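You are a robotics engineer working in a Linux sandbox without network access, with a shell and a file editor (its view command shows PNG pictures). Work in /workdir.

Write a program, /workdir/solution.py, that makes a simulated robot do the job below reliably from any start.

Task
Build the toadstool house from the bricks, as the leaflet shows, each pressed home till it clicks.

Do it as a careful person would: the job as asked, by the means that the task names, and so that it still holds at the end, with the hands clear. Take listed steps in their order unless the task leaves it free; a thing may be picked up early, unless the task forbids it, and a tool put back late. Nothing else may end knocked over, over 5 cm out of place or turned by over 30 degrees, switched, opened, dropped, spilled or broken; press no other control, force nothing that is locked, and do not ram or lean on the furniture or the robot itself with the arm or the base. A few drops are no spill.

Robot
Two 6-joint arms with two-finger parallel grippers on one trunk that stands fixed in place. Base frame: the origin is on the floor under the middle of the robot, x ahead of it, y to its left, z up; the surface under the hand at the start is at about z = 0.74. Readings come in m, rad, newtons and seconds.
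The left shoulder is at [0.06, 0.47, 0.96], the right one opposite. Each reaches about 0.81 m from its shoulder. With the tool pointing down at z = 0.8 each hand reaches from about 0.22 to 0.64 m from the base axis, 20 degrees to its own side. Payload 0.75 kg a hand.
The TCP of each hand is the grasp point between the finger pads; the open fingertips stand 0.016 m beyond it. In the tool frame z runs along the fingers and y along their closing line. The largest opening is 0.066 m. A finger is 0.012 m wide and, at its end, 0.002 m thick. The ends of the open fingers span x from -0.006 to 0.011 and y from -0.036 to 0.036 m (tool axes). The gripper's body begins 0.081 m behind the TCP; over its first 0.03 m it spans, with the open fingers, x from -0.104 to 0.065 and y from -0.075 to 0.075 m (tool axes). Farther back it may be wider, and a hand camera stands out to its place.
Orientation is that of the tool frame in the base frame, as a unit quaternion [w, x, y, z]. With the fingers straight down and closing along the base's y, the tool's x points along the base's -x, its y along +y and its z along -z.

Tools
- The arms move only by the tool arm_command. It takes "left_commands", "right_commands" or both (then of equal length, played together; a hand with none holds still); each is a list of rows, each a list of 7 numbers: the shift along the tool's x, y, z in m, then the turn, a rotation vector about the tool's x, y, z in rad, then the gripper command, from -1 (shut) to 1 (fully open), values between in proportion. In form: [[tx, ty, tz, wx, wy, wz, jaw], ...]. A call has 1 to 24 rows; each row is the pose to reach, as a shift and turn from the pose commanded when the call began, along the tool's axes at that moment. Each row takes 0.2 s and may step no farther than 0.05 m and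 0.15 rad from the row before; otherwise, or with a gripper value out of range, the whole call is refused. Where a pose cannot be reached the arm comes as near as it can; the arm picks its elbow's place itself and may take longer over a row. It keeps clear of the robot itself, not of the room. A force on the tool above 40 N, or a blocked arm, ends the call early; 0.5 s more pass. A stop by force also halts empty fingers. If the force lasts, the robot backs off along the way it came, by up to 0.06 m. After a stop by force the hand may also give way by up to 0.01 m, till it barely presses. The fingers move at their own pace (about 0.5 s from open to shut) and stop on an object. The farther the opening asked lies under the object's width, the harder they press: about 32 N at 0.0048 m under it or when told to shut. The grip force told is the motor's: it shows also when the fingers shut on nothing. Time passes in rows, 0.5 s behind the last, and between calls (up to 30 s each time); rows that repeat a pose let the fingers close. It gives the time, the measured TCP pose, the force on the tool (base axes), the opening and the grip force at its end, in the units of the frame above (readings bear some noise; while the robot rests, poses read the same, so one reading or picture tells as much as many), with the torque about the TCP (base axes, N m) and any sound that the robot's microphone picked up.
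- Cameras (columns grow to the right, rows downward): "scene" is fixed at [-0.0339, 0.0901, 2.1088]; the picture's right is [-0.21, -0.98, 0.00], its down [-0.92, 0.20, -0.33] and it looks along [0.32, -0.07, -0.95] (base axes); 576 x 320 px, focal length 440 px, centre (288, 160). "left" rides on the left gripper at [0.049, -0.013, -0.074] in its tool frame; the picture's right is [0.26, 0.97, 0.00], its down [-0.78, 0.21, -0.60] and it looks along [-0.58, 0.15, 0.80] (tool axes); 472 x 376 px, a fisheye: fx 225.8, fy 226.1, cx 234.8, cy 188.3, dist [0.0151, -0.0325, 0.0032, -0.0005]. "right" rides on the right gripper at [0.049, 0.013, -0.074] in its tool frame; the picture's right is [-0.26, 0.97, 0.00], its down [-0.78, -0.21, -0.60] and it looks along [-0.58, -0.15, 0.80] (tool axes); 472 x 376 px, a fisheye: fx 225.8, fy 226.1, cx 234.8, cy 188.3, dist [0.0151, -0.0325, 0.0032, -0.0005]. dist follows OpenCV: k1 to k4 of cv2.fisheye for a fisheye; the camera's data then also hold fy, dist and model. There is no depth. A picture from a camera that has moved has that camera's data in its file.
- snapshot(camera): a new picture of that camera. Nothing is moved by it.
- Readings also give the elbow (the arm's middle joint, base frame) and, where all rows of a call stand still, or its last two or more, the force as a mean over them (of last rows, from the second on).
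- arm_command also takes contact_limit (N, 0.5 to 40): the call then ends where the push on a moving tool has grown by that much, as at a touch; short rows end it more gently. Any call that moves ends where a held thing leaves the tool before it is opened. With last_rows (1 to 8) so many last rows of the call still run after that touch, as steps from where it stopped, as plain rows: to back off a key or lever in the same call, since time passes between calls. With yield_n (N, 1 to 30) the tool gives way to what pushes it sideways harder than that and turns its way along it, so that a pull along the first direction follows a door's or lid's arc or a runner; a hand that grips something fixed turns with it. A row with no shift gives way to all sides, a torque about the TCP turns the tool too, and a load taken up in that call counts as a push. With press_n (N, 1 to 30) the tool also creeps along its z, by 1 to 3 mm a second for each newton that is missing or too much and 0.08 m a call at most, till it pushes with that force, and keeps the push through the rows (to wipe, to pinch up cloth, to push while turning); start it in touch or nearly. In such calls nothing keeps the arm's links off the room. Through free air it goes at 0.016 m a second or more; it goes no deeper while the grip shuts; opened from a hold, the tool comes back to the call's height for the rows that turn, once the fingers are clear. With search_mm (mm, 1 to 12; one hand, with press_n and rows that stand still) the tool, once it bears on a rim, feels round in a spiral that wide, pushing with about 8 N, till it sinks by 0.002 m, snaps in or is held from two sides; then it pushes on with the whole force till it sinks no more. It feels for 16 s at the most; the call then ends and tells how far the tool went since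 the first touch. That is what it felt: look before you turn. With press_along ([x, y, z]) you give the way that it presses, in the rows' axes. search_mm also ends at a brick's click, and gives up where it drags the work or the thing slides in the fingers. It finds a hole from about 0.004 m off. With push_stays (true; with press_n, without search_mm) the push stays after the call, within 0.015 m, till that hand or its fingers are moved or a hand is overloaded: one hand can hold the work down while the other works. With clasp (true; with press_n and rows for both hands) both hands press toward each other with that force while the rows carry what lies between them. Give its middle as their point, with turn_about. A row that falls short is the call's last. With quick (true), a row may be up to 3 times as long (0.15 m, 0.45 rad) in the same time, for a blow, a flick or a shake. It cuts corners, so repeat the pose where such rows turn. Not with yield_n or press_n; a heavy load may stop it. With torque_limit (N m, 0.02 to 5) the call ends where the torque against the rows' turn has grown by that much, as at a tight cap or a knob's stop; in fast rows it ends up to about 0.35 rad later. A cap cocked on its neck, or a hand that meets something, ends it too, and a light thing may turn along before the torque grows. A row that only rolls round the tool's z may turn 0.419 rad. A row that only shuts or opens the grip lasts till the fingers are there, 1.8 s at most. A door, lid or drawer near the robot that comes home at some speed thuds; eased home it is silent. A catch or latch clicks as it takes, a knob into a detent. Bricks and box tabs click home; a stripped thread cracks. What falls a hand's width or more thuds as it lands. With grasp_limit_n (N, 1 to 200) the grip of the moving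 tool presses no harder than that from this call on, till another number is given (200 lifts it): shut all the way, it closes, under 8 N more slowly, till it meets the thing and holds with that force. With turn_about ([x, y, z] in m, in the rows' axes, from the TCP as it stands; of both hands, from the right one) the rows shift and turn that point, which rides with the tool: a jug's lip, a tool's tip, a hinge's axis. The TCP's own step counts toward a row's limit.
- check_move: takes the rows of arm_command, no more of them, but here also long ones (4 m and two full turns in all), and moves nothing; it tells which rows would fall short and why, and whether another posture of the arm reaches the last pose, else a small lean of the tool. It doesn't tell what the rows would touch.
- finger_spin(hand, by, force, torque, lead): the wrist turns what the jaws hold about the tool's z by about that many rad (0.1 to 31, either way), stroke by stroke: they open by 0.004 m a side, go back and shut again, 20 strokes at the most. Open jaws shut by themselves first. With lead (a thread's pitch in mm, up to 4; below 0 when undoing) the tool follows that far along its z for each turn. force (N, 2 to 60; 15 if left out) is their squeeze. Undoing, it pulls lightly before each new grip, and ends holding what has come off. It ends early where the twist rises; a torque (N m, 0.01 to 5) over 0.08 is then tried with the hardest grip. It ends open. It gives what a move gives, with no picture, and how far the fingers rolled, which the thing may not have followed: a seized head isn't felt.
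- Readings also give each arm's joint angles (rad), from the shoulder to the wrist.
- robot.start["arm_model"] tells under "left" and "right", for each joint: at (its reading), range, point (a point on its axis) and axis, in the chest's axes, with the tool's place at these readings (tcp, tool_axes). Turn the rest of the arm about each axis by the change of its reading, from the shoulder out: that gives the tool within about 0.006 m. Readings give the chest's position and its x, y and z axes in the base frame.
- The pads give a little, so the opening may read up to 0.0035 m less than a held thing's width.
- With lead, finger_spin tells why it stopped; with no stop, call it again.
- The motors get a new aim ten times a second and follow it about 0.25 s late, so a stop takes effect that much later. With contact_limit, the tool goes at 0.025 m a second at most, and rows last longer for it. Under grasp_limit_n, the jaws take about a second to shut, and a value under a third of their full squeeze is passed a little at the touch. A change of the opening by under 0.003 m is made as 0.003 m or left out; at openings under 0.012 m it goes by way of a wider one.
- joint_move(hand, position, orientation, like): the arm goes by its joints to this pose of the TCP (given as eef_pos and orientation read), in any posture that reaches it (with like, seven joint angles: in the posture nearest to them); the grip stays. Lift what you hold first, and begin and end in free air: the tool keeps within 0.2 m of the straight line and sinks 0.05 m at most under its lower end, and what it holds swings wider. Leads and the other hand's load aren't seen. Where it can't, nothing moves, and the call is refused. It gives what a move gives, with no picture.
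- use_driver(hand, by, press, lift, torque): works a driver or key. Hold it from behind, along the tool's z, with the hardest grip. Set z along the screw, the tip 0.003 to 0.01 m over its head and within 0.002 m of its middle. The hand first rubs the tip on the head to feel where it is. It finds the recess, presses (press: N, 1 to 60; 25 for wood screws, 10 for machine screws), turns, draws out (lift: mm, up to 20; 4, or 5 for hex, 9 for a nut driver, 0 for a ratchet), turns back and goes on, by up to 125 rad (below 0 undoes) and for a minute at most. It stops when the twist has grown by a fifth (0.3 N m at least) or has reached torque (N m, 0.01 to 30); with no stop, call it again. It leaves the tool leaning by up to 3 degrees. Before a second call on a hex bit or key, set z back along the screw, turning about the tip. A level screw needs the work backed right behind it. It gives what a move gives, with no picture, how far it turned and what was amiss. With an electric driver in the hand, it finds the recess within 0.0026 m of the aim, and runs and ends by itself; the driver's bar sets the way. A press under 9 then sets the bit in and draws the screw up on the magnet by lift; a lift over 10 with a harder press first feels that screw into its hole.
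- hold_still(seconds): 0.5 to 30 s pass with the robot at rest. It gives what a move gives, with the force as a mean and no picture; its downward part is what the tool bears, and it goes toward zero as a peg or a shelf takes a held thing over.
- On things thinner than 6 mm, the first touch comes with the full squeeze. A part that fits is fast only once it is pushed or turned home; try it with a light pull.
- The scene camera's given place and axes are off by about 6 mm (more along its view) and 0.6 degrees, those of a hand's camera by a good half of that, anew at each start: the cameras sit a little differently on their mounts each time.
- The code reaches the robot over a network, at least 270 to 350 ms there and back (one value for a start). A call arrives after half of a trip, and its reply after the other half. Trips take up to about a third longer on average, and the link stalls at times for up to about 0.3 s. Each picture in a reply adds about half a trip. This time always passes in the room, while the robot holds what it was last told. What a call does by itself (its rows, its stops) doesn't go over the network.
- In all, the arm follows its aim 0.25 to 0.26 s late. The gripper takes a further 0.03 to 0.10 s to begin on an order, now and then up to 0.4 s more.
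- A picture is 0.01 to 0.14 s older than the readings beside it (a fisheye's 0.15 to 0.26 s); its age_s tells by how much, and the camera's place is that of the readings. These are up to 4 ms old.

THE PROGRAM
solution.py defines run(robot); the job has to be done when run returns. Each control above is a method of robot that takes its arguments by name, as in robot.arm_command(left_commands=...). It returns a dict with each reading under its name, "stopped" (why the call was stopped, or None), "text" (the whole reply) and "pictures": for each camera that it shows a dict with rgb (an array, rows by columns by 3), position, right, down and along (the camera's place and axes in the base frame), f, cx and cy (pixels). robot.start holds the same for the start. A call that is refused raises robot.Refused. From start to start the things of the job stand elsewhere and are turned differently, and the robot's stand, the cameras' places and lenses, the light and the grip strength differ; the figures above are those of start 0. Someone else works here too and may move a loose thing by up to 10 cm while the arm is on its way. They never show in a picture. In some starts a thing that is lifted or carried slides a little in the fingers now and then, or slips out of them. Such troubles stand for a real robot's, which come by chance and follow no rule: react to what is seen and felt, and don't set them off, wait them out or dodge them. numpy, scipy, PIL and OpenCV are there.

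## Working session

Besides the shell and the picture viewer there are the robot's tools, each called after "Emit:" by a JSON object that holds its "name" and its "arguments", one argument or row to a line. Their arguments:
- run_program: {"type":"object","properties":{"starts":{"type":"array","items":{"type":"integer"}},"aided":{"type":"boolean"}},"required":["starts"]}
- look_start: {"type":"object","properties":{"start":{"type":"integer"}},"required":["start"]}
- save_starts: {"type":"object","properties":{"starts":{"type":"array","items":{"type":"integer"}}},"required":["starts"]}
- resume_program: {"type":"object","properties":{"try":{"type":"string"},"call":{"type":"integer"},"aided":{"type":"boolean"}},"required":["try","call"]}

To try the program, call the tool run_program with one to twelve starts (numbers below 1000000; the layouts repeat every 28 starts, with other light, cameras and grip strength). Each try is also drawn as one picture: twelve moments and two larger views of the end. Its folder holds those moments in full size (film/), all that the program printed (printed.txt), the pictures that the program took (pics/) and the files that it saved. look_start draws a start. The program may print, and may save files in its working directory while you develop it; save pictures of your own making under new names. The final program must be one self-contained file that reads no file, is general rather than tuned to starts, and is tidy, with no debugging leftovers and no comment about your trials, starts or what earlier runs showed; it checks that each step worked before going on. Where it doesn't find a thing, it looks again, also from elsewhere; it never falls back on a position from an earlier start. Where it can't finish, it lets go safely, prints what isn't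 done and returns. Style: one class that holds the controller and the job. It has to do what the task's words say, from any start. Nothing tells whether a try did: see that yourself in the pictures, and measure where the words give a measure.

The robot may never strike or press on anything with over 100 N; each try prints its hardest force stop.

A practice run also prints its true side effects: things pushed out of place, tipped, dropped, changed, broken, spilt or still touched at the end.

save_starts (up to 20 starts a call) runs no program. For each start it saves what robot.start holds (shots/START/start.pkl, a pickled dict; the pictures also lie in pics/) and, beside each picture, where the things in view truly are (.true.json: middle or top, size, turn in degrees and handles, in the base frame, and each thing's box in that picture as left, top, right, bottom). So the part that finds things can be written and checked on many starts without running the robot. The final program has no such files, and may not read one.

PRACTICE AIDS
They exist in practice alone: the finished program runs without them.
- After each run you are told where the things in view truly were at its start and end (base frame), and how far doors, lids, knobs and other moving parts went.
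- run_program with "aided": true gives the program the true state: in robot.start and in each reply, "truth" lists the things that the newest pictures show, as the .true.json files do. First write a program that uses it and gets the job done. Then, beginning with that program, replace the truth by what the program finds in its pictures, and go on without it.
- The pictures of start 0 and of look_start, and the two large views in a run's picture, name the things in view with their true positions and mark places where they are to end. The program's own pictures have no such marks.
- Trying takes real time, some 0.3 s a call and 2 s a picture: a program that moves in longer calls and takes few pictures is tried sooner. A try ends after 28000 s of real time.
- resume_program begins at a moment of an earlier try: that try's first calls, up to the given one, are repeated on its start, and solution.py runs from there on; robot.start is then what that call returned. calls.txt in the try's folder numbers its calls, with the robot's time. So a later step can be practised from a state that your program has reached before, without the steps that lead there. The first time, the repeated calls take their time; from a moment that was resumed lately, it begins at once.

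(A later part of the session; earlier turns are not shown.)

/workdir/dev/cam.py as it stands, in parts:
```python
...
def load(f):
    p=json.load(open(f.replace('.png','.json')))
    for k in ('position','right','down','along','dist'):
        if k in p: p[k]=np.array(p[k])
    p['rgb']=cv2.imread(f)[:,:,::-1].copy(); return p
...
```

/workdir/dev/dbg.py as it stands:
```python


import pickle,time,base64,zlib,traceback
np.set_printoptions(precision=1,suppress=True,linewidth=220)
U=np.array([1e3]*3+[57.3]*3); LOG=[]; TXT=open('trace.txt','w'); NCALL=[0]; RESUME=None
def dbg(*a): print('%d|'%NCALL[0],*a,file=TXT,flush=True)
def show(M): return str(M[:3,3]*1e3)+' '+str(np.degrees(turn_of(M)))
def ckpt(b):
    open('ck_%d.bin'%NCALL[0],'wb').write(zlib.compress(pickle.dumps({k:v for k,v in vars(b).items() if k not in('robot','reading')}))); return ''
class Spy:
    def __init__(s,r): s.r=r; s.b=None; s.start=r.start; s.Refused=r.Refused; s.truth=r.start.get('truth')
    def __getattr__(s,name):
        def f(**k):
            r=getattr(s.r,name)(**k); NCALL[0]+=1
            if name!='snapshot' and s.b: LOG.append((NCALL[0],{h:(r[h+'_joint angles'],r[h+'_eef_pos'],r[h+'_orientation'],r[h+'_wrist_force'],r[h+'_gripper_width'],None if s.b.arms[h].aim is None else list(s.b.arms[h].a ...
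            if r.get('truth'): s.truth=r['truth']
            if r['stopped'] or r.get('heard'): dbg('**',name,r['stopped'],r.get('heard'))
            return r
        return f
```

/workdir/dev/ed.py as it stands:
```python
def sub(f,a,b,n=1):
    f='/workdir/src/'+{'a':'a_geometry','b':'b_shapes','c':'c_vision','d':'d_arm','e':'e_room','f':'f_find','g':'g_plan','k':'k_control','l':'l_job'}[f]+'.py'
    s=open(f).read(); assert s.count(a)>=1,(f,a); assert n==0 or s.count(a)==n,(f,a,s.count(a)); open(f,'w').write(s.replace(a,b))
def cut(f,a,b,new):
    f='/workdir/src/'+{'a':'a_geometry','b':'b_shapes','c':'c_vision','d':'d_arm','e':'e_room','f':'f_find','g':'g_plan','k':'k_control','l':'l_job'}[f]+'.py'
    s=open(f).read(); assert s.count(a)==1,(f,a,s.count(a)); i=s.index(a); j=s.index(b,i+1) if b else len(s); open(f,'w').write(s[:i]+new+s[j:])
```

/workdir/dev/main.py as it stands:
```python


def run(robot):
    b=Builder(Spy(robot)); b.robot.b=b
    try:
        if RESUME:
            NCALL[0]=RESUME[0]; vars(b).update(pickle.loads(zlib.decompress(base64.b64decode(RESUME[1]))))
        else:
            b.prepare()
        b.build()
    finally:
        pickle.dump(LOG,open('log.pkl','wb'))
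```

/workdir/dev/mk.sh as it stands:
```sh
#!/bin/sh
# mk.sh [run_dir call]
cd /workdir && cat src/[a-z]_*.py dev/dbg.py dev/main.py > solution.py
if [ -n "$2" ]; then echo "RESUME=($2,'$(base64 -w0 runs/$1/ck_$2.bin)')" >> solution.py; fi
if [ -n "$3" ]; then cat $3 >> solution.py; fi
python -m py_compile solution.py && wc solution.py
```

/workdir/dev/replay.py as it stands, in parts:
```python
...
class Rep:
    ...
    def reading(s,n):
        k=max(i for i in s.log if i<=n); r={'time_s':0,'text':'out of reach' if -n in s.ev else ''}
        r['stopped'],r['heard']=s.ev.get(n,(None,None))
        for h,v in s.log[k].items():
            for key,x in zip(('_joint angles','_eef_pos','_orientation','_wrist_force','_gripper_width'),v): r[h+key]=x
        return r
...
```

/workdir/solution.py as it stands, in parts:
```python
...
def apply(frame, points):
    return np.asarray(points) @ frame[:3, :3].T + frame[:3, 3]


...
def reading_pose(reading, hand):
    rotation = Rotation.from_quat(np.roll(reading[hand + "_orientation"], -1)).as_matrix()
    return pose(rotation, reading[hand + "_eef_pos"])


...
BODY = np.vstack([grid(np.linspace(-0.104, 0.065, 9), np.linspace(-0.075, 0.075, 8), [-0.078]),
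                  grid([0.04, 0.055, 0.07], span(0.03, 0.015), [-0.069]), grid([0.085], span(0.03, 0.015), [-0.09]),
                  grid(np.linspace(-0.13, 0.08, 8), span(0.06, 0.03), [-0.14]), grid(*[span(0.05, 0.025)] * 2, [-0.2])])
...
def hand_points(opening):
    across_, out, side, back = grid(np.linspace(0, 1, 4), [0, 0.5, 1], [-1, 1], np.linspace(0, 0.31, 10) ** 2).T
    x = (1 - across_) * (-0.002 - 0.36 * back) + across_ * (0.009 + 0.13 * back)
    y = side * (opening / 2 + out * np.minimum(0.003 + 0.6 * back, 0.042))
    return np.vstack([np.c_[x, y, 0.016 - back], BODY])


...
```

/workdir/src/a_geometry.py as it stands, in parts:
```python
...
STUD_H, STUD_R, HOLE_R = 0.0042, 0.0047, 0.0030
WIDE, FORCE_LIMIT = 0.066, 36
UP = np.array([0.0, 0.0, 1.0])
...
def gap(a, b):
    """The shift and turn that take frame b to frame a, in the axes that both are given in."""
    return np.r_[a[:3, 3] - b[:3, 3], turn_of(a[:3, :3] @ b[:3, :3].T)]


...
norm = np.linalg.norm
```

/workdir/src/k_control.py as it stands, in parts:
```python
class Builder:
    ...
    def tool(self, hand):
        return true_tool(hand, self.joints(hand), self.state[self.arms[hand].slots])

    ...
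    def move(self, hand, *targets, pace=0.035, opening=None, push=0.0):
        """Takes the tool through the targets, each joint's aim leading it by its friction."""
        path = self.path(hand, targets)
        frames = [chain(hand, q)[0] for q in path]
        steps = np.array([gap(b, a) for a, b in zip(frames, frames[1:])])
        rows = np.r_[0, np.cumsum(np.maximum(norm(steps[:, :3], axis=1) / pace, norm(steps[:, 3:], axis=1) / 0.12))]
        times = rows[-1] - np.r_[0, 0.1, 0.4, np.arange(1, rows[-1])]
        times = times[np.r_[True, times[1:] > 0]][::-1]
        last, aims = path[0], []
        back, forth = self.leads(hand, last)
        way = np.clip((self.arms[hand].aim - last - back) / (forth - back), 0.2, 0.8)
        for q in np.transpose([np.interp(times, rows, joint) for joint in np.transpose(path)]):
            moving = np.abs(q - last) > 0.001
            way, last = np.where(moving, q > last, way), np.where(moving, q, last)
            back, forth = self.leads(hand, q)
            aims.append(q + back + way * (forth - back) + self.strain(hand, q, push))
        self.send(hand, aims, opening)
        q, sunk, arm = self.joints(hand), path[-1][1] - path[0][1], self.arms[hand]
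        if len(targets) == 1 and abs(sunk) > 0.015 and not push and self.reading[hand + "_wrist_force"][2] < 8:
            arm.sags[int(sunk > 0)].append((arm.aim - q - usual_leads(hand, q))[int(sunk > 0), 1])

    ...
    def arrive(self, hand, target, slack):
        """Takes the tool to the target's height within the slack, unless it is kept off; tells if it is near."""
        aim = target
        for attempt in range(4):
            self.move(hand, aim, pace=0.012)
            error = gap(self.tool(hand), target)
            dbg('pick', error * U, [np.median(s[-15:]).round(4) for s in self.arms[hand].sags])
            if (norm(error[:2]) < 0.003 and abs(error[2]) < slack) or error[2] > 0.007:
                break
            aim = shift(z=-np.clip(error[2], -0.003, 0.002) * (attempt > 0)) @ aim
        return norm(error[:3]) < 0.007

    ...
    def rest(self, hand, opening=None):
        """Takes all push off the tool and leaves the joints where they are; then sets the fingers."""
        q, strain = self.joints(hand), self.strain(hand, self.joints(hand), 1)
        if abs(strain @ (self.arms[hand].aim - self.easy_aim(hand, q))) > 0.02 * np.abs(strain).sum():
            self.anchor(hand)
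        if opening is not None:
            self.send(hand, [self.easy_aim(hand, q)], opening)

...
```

View /tmp/m.png

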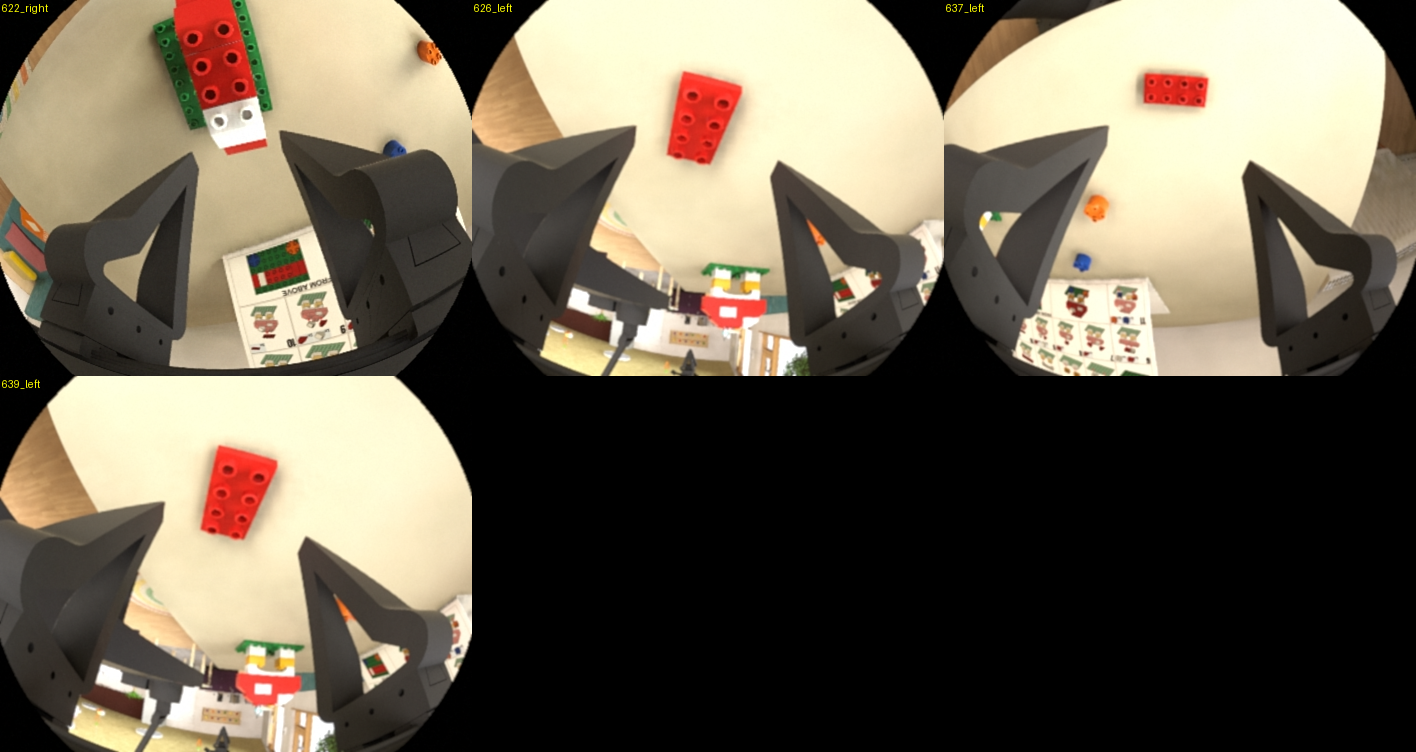

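```bash
cd /workdir; grep -n -B14 -A3 'was stopped\|passed its limit' runs/040_start76/trace.txt | cut -c1-220 | head -50
cat src/[a-z]_*.py > solution.py; cat >> solution.py <<'E'

def dbg(*a): pass
def run(robot):
    r=robot.start
    print(r['text'][:1500])
    T=reading_pose(r,'left'); print(T.round(4)); 
    P=apply(T,hand_points(r['left_gripper_width'])); i=np.argsort(P[:,2])[:5]; print(P[i].round(4), hand_points(0.048)[i].round(3))
    P=apply(T,BODY); i=np.argsort(P[:,2])[:3]; print(P[i].round(4), BODY[i].round(3))
E
```

```text
538-594| press 31 [-5.2  3.9  1.8 -3.4  1.8 -0.8] [2.9, -0.5, 38.0]
539-595| thumbed False 0.3265700202681465
540-598| fuse green base [-0.4  0.3 -0.9  0.2  0.4  0.1] chi 4.1 match 0.55 col 0.81 n 1526
541-598| seat [-0. -0.  0.  0.  0. -0.] match 0.64 col 1.00 n 264
542-600| fuse green base [-0.7  0.1 -0.   0.1  0.2 -0. ] chi 1.5 match 0.51 col 0.91 n 938
543-602| settle [ 0.5 -0.8  0.  -0.5 -0.6 -0. ] [0.4 0.9 0. ] [-1.8 -1.5  5.7 -2.3 -8.1 -2.8]
544-603| settle [-0.  -1.1  0.  -0.6 -0.4 -0. ] [0.9 0.5 0.1] [ 0.2 -7.  -5.3 -2.9 -7.4  1.3]
545-604| settle [-0.6 -0.3  0.  -0.4 -0.2  0. ] [0.6 0.4 0. ] [-0.  -6.5 -4.5 -3.5  4.2 -2.4]
546-604| THUMB red flat [11.   0.  10.6] 0.0 0.0135
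547-605| TRY 7 [-6.3  1.6  7.9 -5.4  2.9 -0.7] [-2.7, 1.4, 4.6]
548-606| press 13 [-6.1  3.1  7.  -5.   3.1 -0. ] [0.0, -0.4, 15.7]
549-607| press 19 [-7.6  3.1  6.4 -5.   3.6 -0.3] [-2.8, 2.1, 18.3]
550-608| press 25 [-7.6  3.1  6.4 -5.   3.6 -0.3] [1.4, 0.2, 27.7]
551-609| press 29 [-7.8  4.   5.7 -5.   2.8 -0.6] [0.4, -0.2, 31.6]
552:610| ** arm_command stopped in row 3 (left hand): the force on the tool passed its limit at 40 N (the readings are from after the stop); the commanded pose is now the measured one None
553-611| thumbed False 0.8549169351614871
554-614| fuse green base [-0.3 -0.2 -0.3  0.   0.1  0. ] chi 0.2 match 0.53 col 0.91 n 998
555-614| seat [ 0.   0.   0.1  0.   0.  -0. ] match 0.69 col 1.00 n 277
```

Emit:
{"name": "resume_program", "arguments": {
  "try": "041_start85",
  "call": 574
}}

```text
start 85: the program ran to its end; ended at 1037 s after 0 calls; force stops 0; side effects: none; picture: runs/042_start85/film.png
truly, at the start (base frame, m): green base plate middle [0.379, -0.073, 0.745], turned -12.0 degrees; white two-by-two brick middle [0.449, -0.164, 0.752], turned -88.0 degrees; white two-by-two brick middle [0.359, -0.245, 0.752], turned 95.0 degrees; yellow two-by-two brick middle [0.62, 0.0, 0.752], turned -127.0 degrees; yellow two-by-two brick middle [0.444, 0.255, 0.752], turned -120.0 degrees; white two-by-six arch brick middle [0.504, -0.349, 0.752], turned -120.0 degrees; red two-by-four brick middle [0.459, 0.318, 0.752], turned 20.0 degrees; red two-by-four brick middle [0.58, -0.25, 0.752], turned 29.0 degrees; white two-by-two brick middle [0.525, -0.121, 0.752], turned -172.0 degrees; red two-by-two brick middle [0.484, 0.043, 0.752], turned -113.0 degrees; red two-by-two sloped brick middle [0.409,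 0.092, 0.752], turned -48.0 degrees; red two-by-two sloped brick middle [0.349, -0.337, 0.752], turned -132.0 degrees; red two-by-two brick middle [0.285, 0.183, 0.752], turned 176.0 degrees; red two-by-two sloped brick middle [0.411, -0.246, 0.752], turned -78.0 degrees; white two-by-two sloped brick middle [0.541, 0.201, 0.752], turned -4.0 degrees; red two-by-four building plate middle [0.351, 0.325, 0.745], turned -105.0 degrees
truly, at the end (base frame, m): green base plate middle [0.405, -0.076, 0.745], turned -13.0 degrees; white two-by-two brick middle [0.377, -0.053, 0.758], turned -13.0 degrees; white two-by-two brick middle [0.393, -0.057, 0.835], turned -104.0 degrees; yellow two-by-two brick middle [0.377, -0.053, 0.777], turned -103.0 degrees; yellow two-by-two brick middle [0.44, -0.068, 0.777], turned 167.0 degrees; white two-by-six arch brick middle [0.409, -0.06, 0.796], turned 167.0 degrees; red two-by-four brick middle [0.44, -0.068, 0.816], turned 167.0 degrees; red two-by-four brick middle [0.377, -0.053, 0.816], turned 167.0 degrees; white two-by-two brick middle [0.44, -0.068, 0.758], turned 167.0 degrees; red two-by-two brick middle [0.424, -0.064, 0.835], turned 167.0 degrees; red two-by-two sloped brick middle [0.377, -0.053, 0.854], turned 167.0 degrees; red two-by-two sloped brick middle [0.455, -0.072, 0.835], turned -13.0 degrees; red two-by-two brick middle [0.408, -0.06, 0.854], turned 166.0 degrees; red two-by-two sloped brick middle [0.362, -0.049, 0.835], turned 167.0 degrees; white two-by-two sloped brick middle [0.44, -0.068, 0.854], turned -13.0 degrees; red two-by-four building plate middle [0.351, 0.325, 0.745], turned -105.0 degrees
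time_s: 1036.7
left_eef_pos: [0.3554, 0.3299, 0.7584]
left_orientation: [0.127, 0.77, 0.61, -0.138]
left_wrist_force: [-0.7, 8.0, 27.4]
left_moment: [0.45, 0.91, -0.25]
left_gripper_width: 0.0491
left_finger_force: 3.5
left_joint angles: [0.216, 0.415, 0.0, 2.246, 0.728, 0.583, -2.222]
left_elbow: [0.2312, 0.432, 1.2101]
right_eef_pos: [0.2988, -0.4633, 1.0005]
right_orientation: [0.0, 0.012, 0.999, 0.036]
right_wrist_force: [4.0, 0.3, -0.4]
right_moment: [0.03, 0.06, -0.05]
right_gripper_width: 0.0656
right_finger_force: 0.0
right_joint angles: [-0.031, -0.377, 0.0, 2.154, 0.073, 1.367, -0.024]
right_elbow: [0.0051, -0.4681, 1.261]
left joints allow a turn about the tool's z of: [0.698, -5.236]
chest position: [-0.0004, -0.0, 0.9601]
chest axes: [[1.0, 0.0, 0.0004], [0.0, 1.0, 0.0001], [-0.0004, -0.0001, 1.0]]
[[ 0.2178  0.9743 -0.0576  0.3554]
 [ 0.9042 -0.2237 -0.3639  0.3299]
 [-0.3674  0.0272 -0.9297  0.7584]
 [ 0.      0.      0.      1.    ]]
[[0.3296 0.3384 0.7395]
 [0.3311 0.338  0.7395]
 [0.3325 0.3377 0.7396]
 [0.329  0.3391 0.7405]
 [0.3308 0.3387 0.7405]] [[ 0.009 -0.027  0.016]
 [ 0.009 -0.026  0.016]
 [ 0.009 -0.024  0.016]
 [ 0.009 -0.028  0.015]
 [ 0.009 -0.026  0.015]]
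[[0.3454 0.425  0.796 ]
 [0.36   0.4217 0.7964]
 [0.3746 0.4183 0.7968]] [[ 0.07  -0.03  -0.069]
 [ 0.07  -0.015 -0.069]
 [ 0.07   0.    -0.069]]
```

```bash
cd /workdir; cat > /tmp/g.py <<'E'
import glob,pickle,re,numpy as np
rows=[]
for d in sorted(glob.glob('runs/03[1-6]_*')+glob.glob('runs/040_*')):
    try: L=dict(pickle.load(open(d+'/log.pkl','rb')))
    except Exception as e: continue
    lines=open(d+'/trace.txt').read().split('\n'); picks=[]; kind=''
    for l in lines:
        m=re.match(r'(\d+)\| (\S+) (.*)',l)
        if not m: continue
        n=int(m[1])
        if m[2]=='fuse' and 'green' not in m[3] and (not picks) : 
            pass
        if m[2]=='STEP': step=m[3].split()[2]; kind=step
        if m[2]=='BRING': kind=m[3].split()[1]
        if m[2]=='put': kind=step
        if m[2]=='pick': picks.append((n,float(re.findall(r'-?\d+\.?\d*',m[3])[2])))
        if m[2]=='gripped' and picks and n in L:
            h=min(L[n],key=lambda h:L[n][h][1][2])
            rows.append((d[5:],n,kind,[(e,L[k][h][3][2]) for k,e in picks],L[n][h][3][2],float(m[3]))); picks=[]
        if m[2]=='MISHAP': picks=[]
print(len(rows))
for k in ('flat','slope','2x2','2x4'):
    R=[r for r in rows if r[2]==k]
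    print(k,len(R),'before',np.percentile([r[3][-1][1] for r in R],[5,50,90,99,100]),'after',np.percentile([r[4] for r in R],[5,50,90,99,100]),'n',np.bincount([len(r[3]) for r in R]))
for r in sorted(rows,key=lambda r:-max(r[4],r[3][-1][1]))[:25]: print(r)
print()
for r in [r for r in rows if r[2]=='flat'][:25]: print(r)
E
python /tmp/g.py
```

```text
1916
flat 100 before [ 2.09   4.7    9.14  13.108 13.9  ] after [ 2.7    6.8   12.    19.001 19.1  ] n [ 0 65 26  1  8]
slope 459 before [-3.51   2.9    3.7    4.842  8.1  ] after [ 0.59   5.6    9.2   12.684 15.8  ] n [  0 349 104   3   3]
2x2 778 before [-3.6   2.8   3.53  4.5   4.8 ] after [ 0.3    5.3    8.9   11.415 13.6  ] n [  0 601 163   7   7]
2x4 227 before [1.6 2.8 3.7 4.4 5.3] after [ 1.63   5.7    8.7   10.674 12.4  ] n [  0 176  47   1   3]
('032_start36', 615, 'flat', [(0.1, 4.9)], 19.1, 30.8)
('040_start2004', 532, 'flat', [(0.3, 9.8)], 19.0, 31.0)
('033_start44', 559, 'flat', [(0.7, 13.1)], 16.7, 30.8)
('031_start16', 706, 'flat', [(-0.1, 5.1), (-0.1, 5.1)], 16.1, 30.900000000000002)
('035_start48', 687, 'slope', [(-0.2, 4.7)], 15.8, 30.5)
('034_start51', 550, 'flat', [(-0.3, 2.9)], 15.1, 30.8)
('040_start78', 805, 'flat', [(-0.3, 9.5)], 14.5, 30.700000000000003)
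('035_start51', 343, 'slope', [(0.9, 3.1)], 13.9, 30.4)
('036_start108', 643, 'flat', [(1.4, 13.1), (1.5, 12.7), (1.6, 5.5), (1.7, 13.9)], 13.1, 30.900000000000002)
('032_start45', 312, '2x2', [(-1.1, 4.2)], 13.6, 30.599999999999998)
('036_start65', 535, 'slope', [(-0.8, 3.4)], 13.5, 30.700000000000003)
('031_start49', 88, '2x2', [(0.048, 4.1), (0.048, 4.1)], 13.3, 30.4)
('032_start28', 554, 'round', [(0.2, 3.7)], 12.9, 30.0)
('032_start52', 577, 'flat', [(1.1, 4.7), (1.1, 3.4), (0.8, 11.9), (0.8, 12.9)], 12.4, 30.8)
('033_start48', 691, 'slope', [(0.4, 4.9)], 12.9, 30.5)
('033_start43', 541, 'flat', [(-0.3, 7.2)], 12.8, 30.599999999999998)
('036_start68', 563, 'slope', [(0.4, 3.8)], 12.8, 30.4)
('040_start2004', 225, 'arch', [(0.7, 3.3)], 12.8, 30.599999999999998)
('032_start39', 389, 'slope', [(-0.9, 2.9)], 12.6, 30.5)
('035_start59', 450, 'slope', [(-0.3, 3.3)], 12.6, 30.599999999999998)
('036_start66', 382, 'slope', [(-0.0, 3.4)], 12.6, 30.5)
('032_start47', 392, '2x2', [(-0.4, 3.9)], 12.4, 30.4)
('033_start41', 255, '2x4', [(0.2, 2.7)], 12.4, 30.4)
('040_start76', 342, '2x2', [(0.3, 2.1)], 12.4, 30.4)
('033_start53', 61, '2x2', [(-0.6, 2.6)], 12.3, 30.4)

('031_start1', 519, 'flat', [(-0.8, 3.1), (0.1, 2.8)], 2.3, 30.900000000000002)
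('031_start1', 532, 'flat', [(0.6, 10.6), (0.6, 10.6)], 6.9, 30.900000000000002)
('031_start10', 610, 'flat', [(-0.5, 5.9), (-0.5, 5.9)], 7.9, 31.0)
('031_start15', 50, 'flat', [(0.1, 7.4), (0.0, 8.7)], 3.7, 30.700000000000003)
('031_start15', 652, 'flat', [(0.5, 2.4), (0.5, 2.4)], 4.4, 30.700000000000003)
('031_start16', 706, 'flat', [(-0.1, 5.1), (-0.1, 5.1)], 16.1, 30.900000000000002)
('031_start29', 527, 'flat', [(1.9, 9.3), (1.8, 11.2)], 11.4, 30.700000000000003)
('031_start29', 540, 'flat', [(0.6, 5.9), (0.6, 5.9)], 5.0, 30.700000000000003)
('031_start32', 593, 'flat', [(0.2, 4.8), (0.2, 4.8)], 3.2, 30.700000000000003)
('031_start32', 608, 'flat', [(-0.0, 3.6), (-0.0, 3.6)], 3.8, 30.700000000000003)
('031_start32', 620, 'flat', [(-0.4, 3.1), (-0.4, 3.1)], 2.2, 30.700000000000003)
('031_start35', 537, 'flat', [(0.9, 6.0), (0.9, 6.0)], 11.1, 30.700000000000003)
('031_start37', 632, 'flat', [(0.1, 2.8), (0.1, 2.8)], 7.9, 31.0)
('031_start40', 572, 'flat', [(1.1, 4.8), (1.1, 4.8)], 10.6, 30.8)
('031_start42', 567, 'flat', [(0.7, 3.6), (0.7, 3.6)], 5.8, 30.8)
('031_start42', 578, 'flat', [(0.1, 3.3), (0.1, 3.3)], 6.9, 30.8)
('031_start46', 560, 'flat', [(0.3, 5.7), (0.2, 4.5)], 5.1, 31.0)
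('031_start46', 574, 'flat', [(1.0, 3.7), (1.0, 3.7)], 4.8, 31.0)
('031_start49', 556, 'flat', [(0.3, 2.4), (0.4, 6.2)], 6.1, 30.8)
('032_start28', 517, 'flat', [(0.7, 4.4)], 5.0, 30.8)
('032_start28', 530, 'flat', [(0.2, 6.7)], 7.3, 30.8)
('032_start30', 547, 'flat', [(-0.2, 9.1)], 10.2, 30.700000000000003)
('032_start31', 498, 'flat', [(0.1, 2.9)], 4.4, 30.700000000000003)
('032_start31', 509, 'flat', [(-0.2, 6.1)], 10.2, 30.700000000000003)
('032_start34', 519, 'flat', [(-0.1, 8.0)], 7.1, 30.900000000000002)
```

```bash
cd /workdir; cat > /tmp/e3.py <<'E'
exec(open('/workdir/dev/ed.py').read())
sub('k','''            if (norm(error[:2]) < 0.003 and abs(error[2]) < slack) or error[2] > 0.007:
                break
''','''            if self.reading[hand + "_wrist_force"][2] > TOUCH:
                self.rest(hand, self.arms[hand].opening)
                dbg('TOUCHED', gap(self.tool(hand), target) * U, self.reading[hand + "_wrist_force"])
                break
            if (norm(error[:2]) < 0.003 and abs(error[2]) < slack) or error[2] > 0.007:
                break
''')
sub('k','''"""Takes the tool to the target's height within the slack, unless it is kept off; tells if it is near."""''',
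'''"""Takes the tool to the target's height within the slack, or to a touch above it; tells if it is near."""''')
sub('k','''not push and self.reading[hand + "_wrist_force"][2] < 8:''','''not push and self.reading[hand + "_wrist_force"][2] < TOUCH:''')
sub('a','WIDE, FORCE_LIMIT = 0.066, 36','WIDE, TOUCH, FORCE_LIMIT = 0.066, 8, 36')
E
python /tmp/e3.py; dev/mk.sh
```

```text
  1951  12632 107503 solution.py
```

Emit:
{"name": "run_program", "arguments": {
  "starts": [85,108,52,44]
}}

```text
start 85: the program ran to its end; ended at 1559 s after 897 calls; force stops 0; side effects: none; picture: runs/043_start85/film.png
truly, at the start (base frame, m): green base plate middle [0.379, -0.073, 0.745], turned -12.0 degrees; white two-by-two brick middle [0.449, -0.164, 0.752], turned -88.0 degrees; white two-by-two brick middle [0.359, -0.245, 0.752], turned 95.0 degrees; yellow two-by-two brick middle [0.62, 0.0, 0.752], turned -127.0 degrees; yellow two-by-two brick middle [0.444, 0.255, 0.752], turned -120.0 degrees; white two-by-six arch brick middle [0.504, -0.349, 0.752], turned -120.0 degrees; red two-by-four brick middle [0.459, 0.318, 0.752], turned 20.0 degrees; red two-by-four brick middle [0.58, -0.25, 0.752], turned 29.0 degrees; white two-by-two brick middle [0.525, -0.121, 0.752], turned -172.0 degrees; red two-by-two brick middle [0.484, 0.043, 0.752], turned -113.0 degrees; red two-by-two sloped brick middle [0.409, 0.092, 0.752], turned -48.0 degrees; red two-by-two sloped brick middle [0.349, -0.337, 0.752], turned -132.0 degrees; red two-by-two brick middle [0.285, 0.183, 0.752], turned 176.0 degrees; red two-by-two sloped brick middle [0.411, -0.246, 0.752], turned -78.0 degrees; white two-by-two sloped brick middle [0.541, 0.201, 0.752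], turned -4.0 degrees; red two-by-four building plate middle [0.351, 0.325, 0.745], turned -105.0 degrees
truly, at the end (base frame, m): green base plate middle [0.451, -0.084, 0.745], turned -33.0 degrees; white two-by-two brick middle [0.433, -0.053, 0.758], turned 57.0 degrees; white two-by-two brick middle [0.447, -0.062, 0.835], turned -123.0 degrees; yellow two-by-two brick middle [0.433, -0.053, 0.777], turned -122.0 degrees; yellow two-by-two brick middle [0.487, -0.088, 0.777], turned -32.0 degrees; white two-by-six arch brick middle [0.46, -0.07, 0.797], turned 147.0 degrees; red two-by-four brick middle [0.487, -0.088, 0.816], turned 147.0 degrees; red two-by-four brick middle [0.433, -0.053, 0.816], turned 148.0 degrees; white two-by-two brick middle [0.487, -0.088, 0.758], turned -123.0 degrees; red two-by-two brick middle [0.473, -0.079, 0.835], turned 147.0 degrees; red two-by-two sloped brick middle [0.433, -0.053, 0.854], turned 147.0 degrees; red two-by-two sloped brick middle [0.5, -0.096, 0.835], turned -32.0 degrees; red two-by-two brick middle [0.46, -0.07, 0.854], turned 58.0 degrees; red two-by-two sloped brick middle [0.42, -0.044, 0.835], turned 147.0 degrees; white two-by-two sloped brick middle [0.487, -0.087, 0.854], turned -33.0 degrees; red two-by-four building plate middle [0.46, -0.07, 0.867], turned -33.0 degrees
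With 16 of 17 bricks built in: the brick doesn't stay home
The house is built.

start 108: the program ran to its end; ended at 403 s after 235 calls; force stops 0; side effects: none; picture: runs/043_start108/film.png
truly, at the start (base frame, m): green base plate middle [0.561, 0.038, 0.745], turned -90.0 degrees; white two-by-two brick middle [0.4, -0.076, 0.752], turned -12.0 degrees; white two-by-two brick middle [0.618, -0.069, 0.752], turned 169.0 degrees; yellow two-by-two brick middle [0.468, -0.059, 0.752], turned 86.0 degrees; yellow two-by-two brick middle [0.672, 0.158, 0.752], turned 94.0 degrees; white two-by-six arch brick middle [0.564, -0.188, 0.752], turned 169.0 degrees; red two-by-four brick middle [0.409, 0.222, 0.752], turned -138.0 degrees; red two-by-four brick middle [0.509, -0.281, 0.752], turned 112.0 degrees; white two-by-two brick middle [0.586, -0.306, 0.752], turned -69.0 degrees; red two-by-two brick middle [0.577, 0.392, 0.752], turned -92.0 degrees; red two-by-two sloped brick middle [0.481, 0.198, 0.752], turned 117.0 degrees; red two-by-two sloped brick middle [0.452, 0.02, 0.752], turned -151.0 degrees; red two-by-two brick middle [0.737, 0.328, 0.752], turned 103.0 degrees; red two-by-two sloped brick middle [0.711, -0.136, 0.752], turned -35.0 degrees; white two-by-two sloped brick middle [0.416, 0.092, 0.752], turned -174.0 degrees; red two-by-four building plate middle [0.377, 0.003, 0.745], turned -160.0 degrees
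truly, at the end (base frame, m): green base plate middle [0.5, 0.185, 0.745], turned -120.0 degrees; white two-by-two brick middle [0.53, 0.205, 0.758], turned 150.0 degrees; white two-by-two brick middle [0.498, 0.15, 0.758], turned 150.0 degrees; yellow two-by-two brick middle [0.53, 0.205, 0.777], turned -120.0 degrees; yellow two-by-two brick middle [0.763, 0.199, 0.752], turned 93.0 degrees; white two-by-six arch brick middle [0.564, -0.188, 0.752], turned 169.0 degrees; red two-by-four brick middle [0.409, 0.222, 0.752], turned -138.0 degrees; red two-by-four brick middle [0.509, -0.281, 0.752], turned 112.0 degrees; white two-by-two brick middle [0.586, -0.306, 0.752], turned -69.0 degrees; red two-by-two brick middle [0.577, 0.392, 0.752], turned -92.0 degrees; red two-by-two sloped brick middle [0.398, 0.311, 0.752], turned -177.0 degrees; red two-by-two sloped brick middle [0.452, 0.02, 0.752], turned -151.0 degrees; red two-by-two brick middle [0.603, 0.475, 0.752], turned 120.0 degrees; red two-by-two sloped brick middle [0.711, -0.136, 0.752], turned -35.0 degrees; white two-by-two sloped brick middle [0.416, 0.092, 0.752], turned -174.0 degrees; red two-by-four building plate middle [0.377, 0.003, 0.745], turned -160.0 degrees
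With 3 of 17 bricks built in: the fingers don't get round the brick
With 3 of 17 bricks built in: the yellow 2x2 can't be reached
With 3 of 17 bricks built in: the yellow 2x2 can't be reached
With 3 of 17 bricks built in: the yellow 2x2 can't be reached
With 3 of 17 bricks built in: the yellow 2x2 can't be reached
With 3 of 17 bricks built in: the yellow 2x2 can't be reached
Not built in: yellow 2x2, white arch, red 2x4, red 2x4, white 2x2, red 2x2, red slope, red slope, red 2x2, red slope, white slope, red flat, orange round, blue round

start 52: the program ran to its end; ended at 1253 s after 685 calls; force stops 0; side effects: none; picture: runs/043_start52/film.png
truly, at the start (base frame, m): green base plate middle [0.561, 0.038, 0.745], turned -90.0 degrees; white two-by-two brick middle [0.4, -0.076, 0.752], turned -12.0 degrees; white two-by-two brick middle [0.618, -0.068, 0.752], turned 169.0 degrees; yellow two-by-two brick middle [0.468, -0.059, 0.752], turned 86.0 degrees; yellow two-by-two brick middle [0.672, 0.158, 0.752], turned 94.0 degrees; white two-by-six arch brick middle [0.564, -0.187, 0.752], turned 169.0 degrees; red two-by-four brick middle [0.409, 0.222, 0.752], turned -138.0 degrees; red two-by-four brick middle [0.509, -0.281, 0.752], turned 112.0 degrees; white two-by-two brick middle [0.586, -0.306, 0.752], turned -69.0 degrees; red two-by-two brick middle [0.577, 0.392, 0.752], turned -92.0 degrees; red two-by-two sloped brick middle [0.481, 0.198, 0.752], turned 117.0 degrees; red two-by-two sloped brick middle [0.452, 0.02, 0.752], turned -151.0 degrees; red two-by-two brick middle [0.736, 0.328, 0.752], turned 103.0 degrees; red two-by-two sloped brick middle [0.711, -0.135, 0.752], turned -35.0 degrees; white two-by-two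 sloped brick middle [0.416, 0.093, 0.752], turned -174.0 degrees; red two-by-four building plate middle [0.377, 0.003, 0.745], turned -160.0 degrees
truly, at the end (base frame, m): green base plate middle [0.492, 0.198, 0.745], turned -121.0 degrees; white two-by-two brick middle [0.522, 0.217, 0.758], turned 149.0 degrees; white two-by-two brick middle [0.489, 0.162, 0.758], turned 149.0 degrees; yellow two-by-two brick middle [0.489, 0.162, 0.777], turned 59.0 degrees; yellow two-by-two brick middle [0.522, 0.217, 0.777], turned 149.0 degrees; white two-by-six arch brick middle [0.505, 0.19, 0.797], turned -121.0 degrees; red two-by-four brick middle [0.522, 0.217, 0.816], turned -121.0 degrees; red two-by-four brick middle [0.489, 0.163, 0.816], turned 59.0 degrees; white two-by-two brick middle [0.513, 0.204, 0.835], turned -121.0 degrees; red two-by-two brick middle [0.497, 0.176, 0.835], turned 149.0 degrees; red two-by-two sloped brick middle [0.48, 0.149, 0.835], turned -121.0 degrees; red two-by-two brick middle [0.505, 0.19, 0.854], turned -31.0 degrees; white two-by-two sloped brick middle [0.488, 0.163, 0.854], turned -121.0 degrees; red two-by-four building plate middle [0.505, 0.19, 0.867], turned 59.0 degrees; orange round brick middle [0.489, 0.255, 0.758], turned -121.0 degrees; blue round brick middle [0.44, 0.173, 0.758], turned -31.0 degrees
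The house is built.

start 44: the program ran to its end; ended at 1132 s after 621 calls; force stops 0; side effects: none; picture: runs/043_start44/film.png
truly, at the start (base frame, m): green base plate middle [0.321, -0.118, 0.745], turned -150.0 degrees; white two-by-two brick middle [0.517, 0.005, 0.752], turned 138.0 degrees; white two-by-two brick middle [0.457, -0.309, 0.752], turned 130.0 degrees; yellow two-by-two brick middle [0.419, -0.387, 0.752], turned -39.0 degrees; yellow two-by-two brick middle [0.526, 0.114, 0.752], turned 133.0 degrees; white two-by-six arch brick middle [0.398, 0.057, 0.752], turned 71.0 degrees; red two-by-four brick middle [0.43, 0.397, 0.752], turned -115.0 degrees; red two-by-four brick middle [0.452, -0.164, 0.752], turned -4.0 degrees; white two-by-two brick middle [0.526, -0.136, 0.752], turned 120.0 degrees; red two-by-two brick middle [0.419, 0.296, 0.752], turned 35.0 degrees; red two-by-two sloped brick middle [0.491, 0.216, 0.752], turned 135.0 degrees; red two-by-two sloped brick middle [0.323, -0.381, 0.752], turned -142.0 degrees; red two-by-two brick middle [0.35, 0.223, 0.752], turned -38.0 degrees; red two-by-two sloped brick middle [0.467, -0.066, 0.752], turned -77.0 degrees; white two-by-two sloped brick middle [0.271, 0.129, 0.752], turned -104.0 degrees; red two-by-four building plate middle [0.271, 0.328, 0.745], turned 166.0 degrees
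truly, at the end (base frame, m): green base plate middle [0.398, 0.075, 0.745], turned -156.0 degrees; white two-by-two brick middle [0.434, 0.074, 0.758], turned -156.0 degrees; white two-by-two brick middle [0.42, 0.066, 0.835], turned -156.0 degrees; yellow two-by-two brick middle [0.376, 0.047, 0.777], turned 24.0 degrees; yellow two-by-two brick middle [0.434, 0.074, 0.777], turned -66.0 degrees; white two-by-six arch brick middle [0.405, 0.06, 0.797], turned 24.0 degrees; red two-by-four brick middle [0.434, 0.073, 0.816], turned -156.0 degrees; red two-by-four brick middle [0.376, 0.047, 0.816], turned 24.0 degrees; white two-by-two brick middle [0.376, 0.048, 0.758], turned -66.0 degrees; red two-by-two brick middle [0.406, 0.059, 0.854], turned -66.0 degrees; red two-by-two sloped brick middle [0.435, 0.073, 0.854], turned 24.0 degrees; red two-by-two brick middle [0.391, 0.053, 0.835], turned -156.0 degrees; red two-by-two sloped brick middle [0.362, 0.04, 0.835], turned -156.0 degrees; white two-by-two sloped brick middle [0.376, 0.046, 0.854], turned -156.0 degrees; red two-by-four building plate middle [0.406, 0.059, 0.867], turned 24.0 degrees; orange round brick middle [0.429, 0.124, 0.758], turned -66.0 degrees
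The house is built.
```

```bash
cd /workdir; grep -n 'STEP\|MISHAP' runs/043_start108/trace.txt | cut -c1-160; awk '/STEP 4 /{f=1} f' runs/043_start108/trace.txt | cut -c1-200 | head -70; grep -h 'TOUCHED' runs/043_*/trace.txt
```

```text
3:10| STEP 1 white 2x2 10.5 clicks 0 
134:103| STEP 2 white 2x2 195.7 clicks 1 
163:139| STEP 3 yellow 2x2 260.1 clicks 2 
218:192| STEP 4 yellow 2x2 336.2 clicks 3 
228:199| MISHAP the fingers don't get round the brick 
238:214| MISHAP the yellow 2x2 can't be reached 
243:218| MISHAP the yellow 2x2 can't be reached 
248:222| MISHAP the yellow 2x2 can't be reached 
253:226| MISHAP the yellow 2x2 can't be reached 
258:230| MISHAP the yellow 2x2 can't be reached 
192| STEP 4 yellow 2x2 336.2 clicks 3 
192| BRING yellow 2x2 [763.5 207.6] drag
192| BRING red 2x2 [732.3 337.2] left 0.54 0.0 [600. 484.] 0.47
194| examine red [732.3 337.2] [('2x2', 171, 0.62, 1.0), ('slope', 144, 0.59, 0.99), ('2x4', 69, 0.39, 0.73), ('flat', 20, 0.29, 0.87)]
194| fuse red 2x2 chi 3.5 match 0.62 col 1.00 n 157
194| fuse yellow 2x2 chi 2.3 match 0.62 col 1.00 n 160
196| pick [ 0.3  0.   2.9  0.  -0.2  0.3] [np.float64(0.0022), np.float64(0.0004)]
197| pick [ 2.4 -1.8  5.4 -0.5 -0.6 -0.1] [np.float64(0.0022), np.float64(0.0004)]
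198| pick [-2.1  0.1 -5.5 -0.   0.2 -0.1] [np.float64(0.0022), np.float64(0.0004)]
199| pick [ 2.7 -0.5  8.6 -0.2 -0.5  0.1] [np.float64(0.0022), np.float64(0.0004)]
199| MISHAP the fingers don't get round the brick 
203| fuse red 2x2 chi 1.9 match 0.56 col 1.00 n 171
203| BRING yellow 2x2 [762.9 206.8] drag
203| BRING red 2x2 [733.8 337.3] left 0.68 0.0 [600. 484.] 0.56
205| fuse red 2x2 chi 3.0 match 0.65 col 1.00 n 153
205| fuse yellow 2x2 chi 0.4 match 0.60 col 1.00 n 159
207| pick [-0.4 -0.1 -0.6 -0.2  0.4  0.3] [np.float64(0.0033), np.float64(0.0004)]
208| gripped 30.599999999999998
211| put [-0.1 -0.4  0.2 -0.4 -0.1  0.3]
214| BRING yellow 2x2 [763.2 206.7] drag
214| MISHAP the yellow 2x2 can't be reached 
218| fuse red 2x2 chi 4.5 match 0.54 col 0.99 n 173
218| fuse red 2x2 chi 2.3 match 0.62 col 1.00 n 162
218| fuse orange round chi 0.3 match 0.53 col 1.00 n 129
218| BRING yellow 2x2 [763.1 206.7] drag
218| MISHAP the yellow 2x2 can't be reached 
222| fuse red 2x2 chi 3.7 match 0.55 col 1.00 n 173
222| fuse red 2x2 chi 2.3 match 0.65 col 1.00 n 161
222| fuse orange round chi 1.3 match 0.55 col 1.00 n 129
222| BRING yellow 2x2 [763.3 206.7] drag
222| MISHAP the yellow 2x2 can't be reached 
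226| fuse red 2x2 chi 3.6 match 0.55 col 1.00 n 173
226| fuse red 2x2 chi 1.8 match 0.64 col 1.00 n 160
226| fuse orange round chi 0.7 match 0.55 col 0.99 n 129
226| BRING yellow 2x2 [763.4 206.6] drag
226| MISHAP the yellow 2x2 can't be reached 
230| fuse red 2x2 chi 1.9 match 0.58 col 1.00 n 173
230| fuse red 2x2 chi 1.6 match 0.62 col 1.00 n 159
230| fuse orange round chi 0.7 match 0.54 col 0.99 n 129
230| BRING yellow 2x2 [763.5 206.6] drag
230| MISHAP the yellow 2x2 can't be reached 
230| FINAL 3 
234| fuse red 2x2 chi 2.4 match 0.56 col 1.00 n 173
234| fuse red 2x2 chi 1.4 match 0.62 col 1.00 n 174
234| fuse orange round chi 0.6 match 0.53 col 0.98 n 129
543| TOUCHED [-0.5  1.5  0.4  0.4  0.2  0.1] [-0.1, -0.5, -1.5]
591| TOUCHED [ 1.5 -2.3  3.4 -0.3 -0.2  0.1] [-5.1, 7.3, -0.1]
559| TOUCHED [ 1.5 -0.7  1.9  0.  -0.4  0. ] [1.2, 1.5, 2.9]
573| TOUCHED [-0.  -0.6  0.9 -0.  -0.   0.1] [-2.0, -3.0, -0.5]
```

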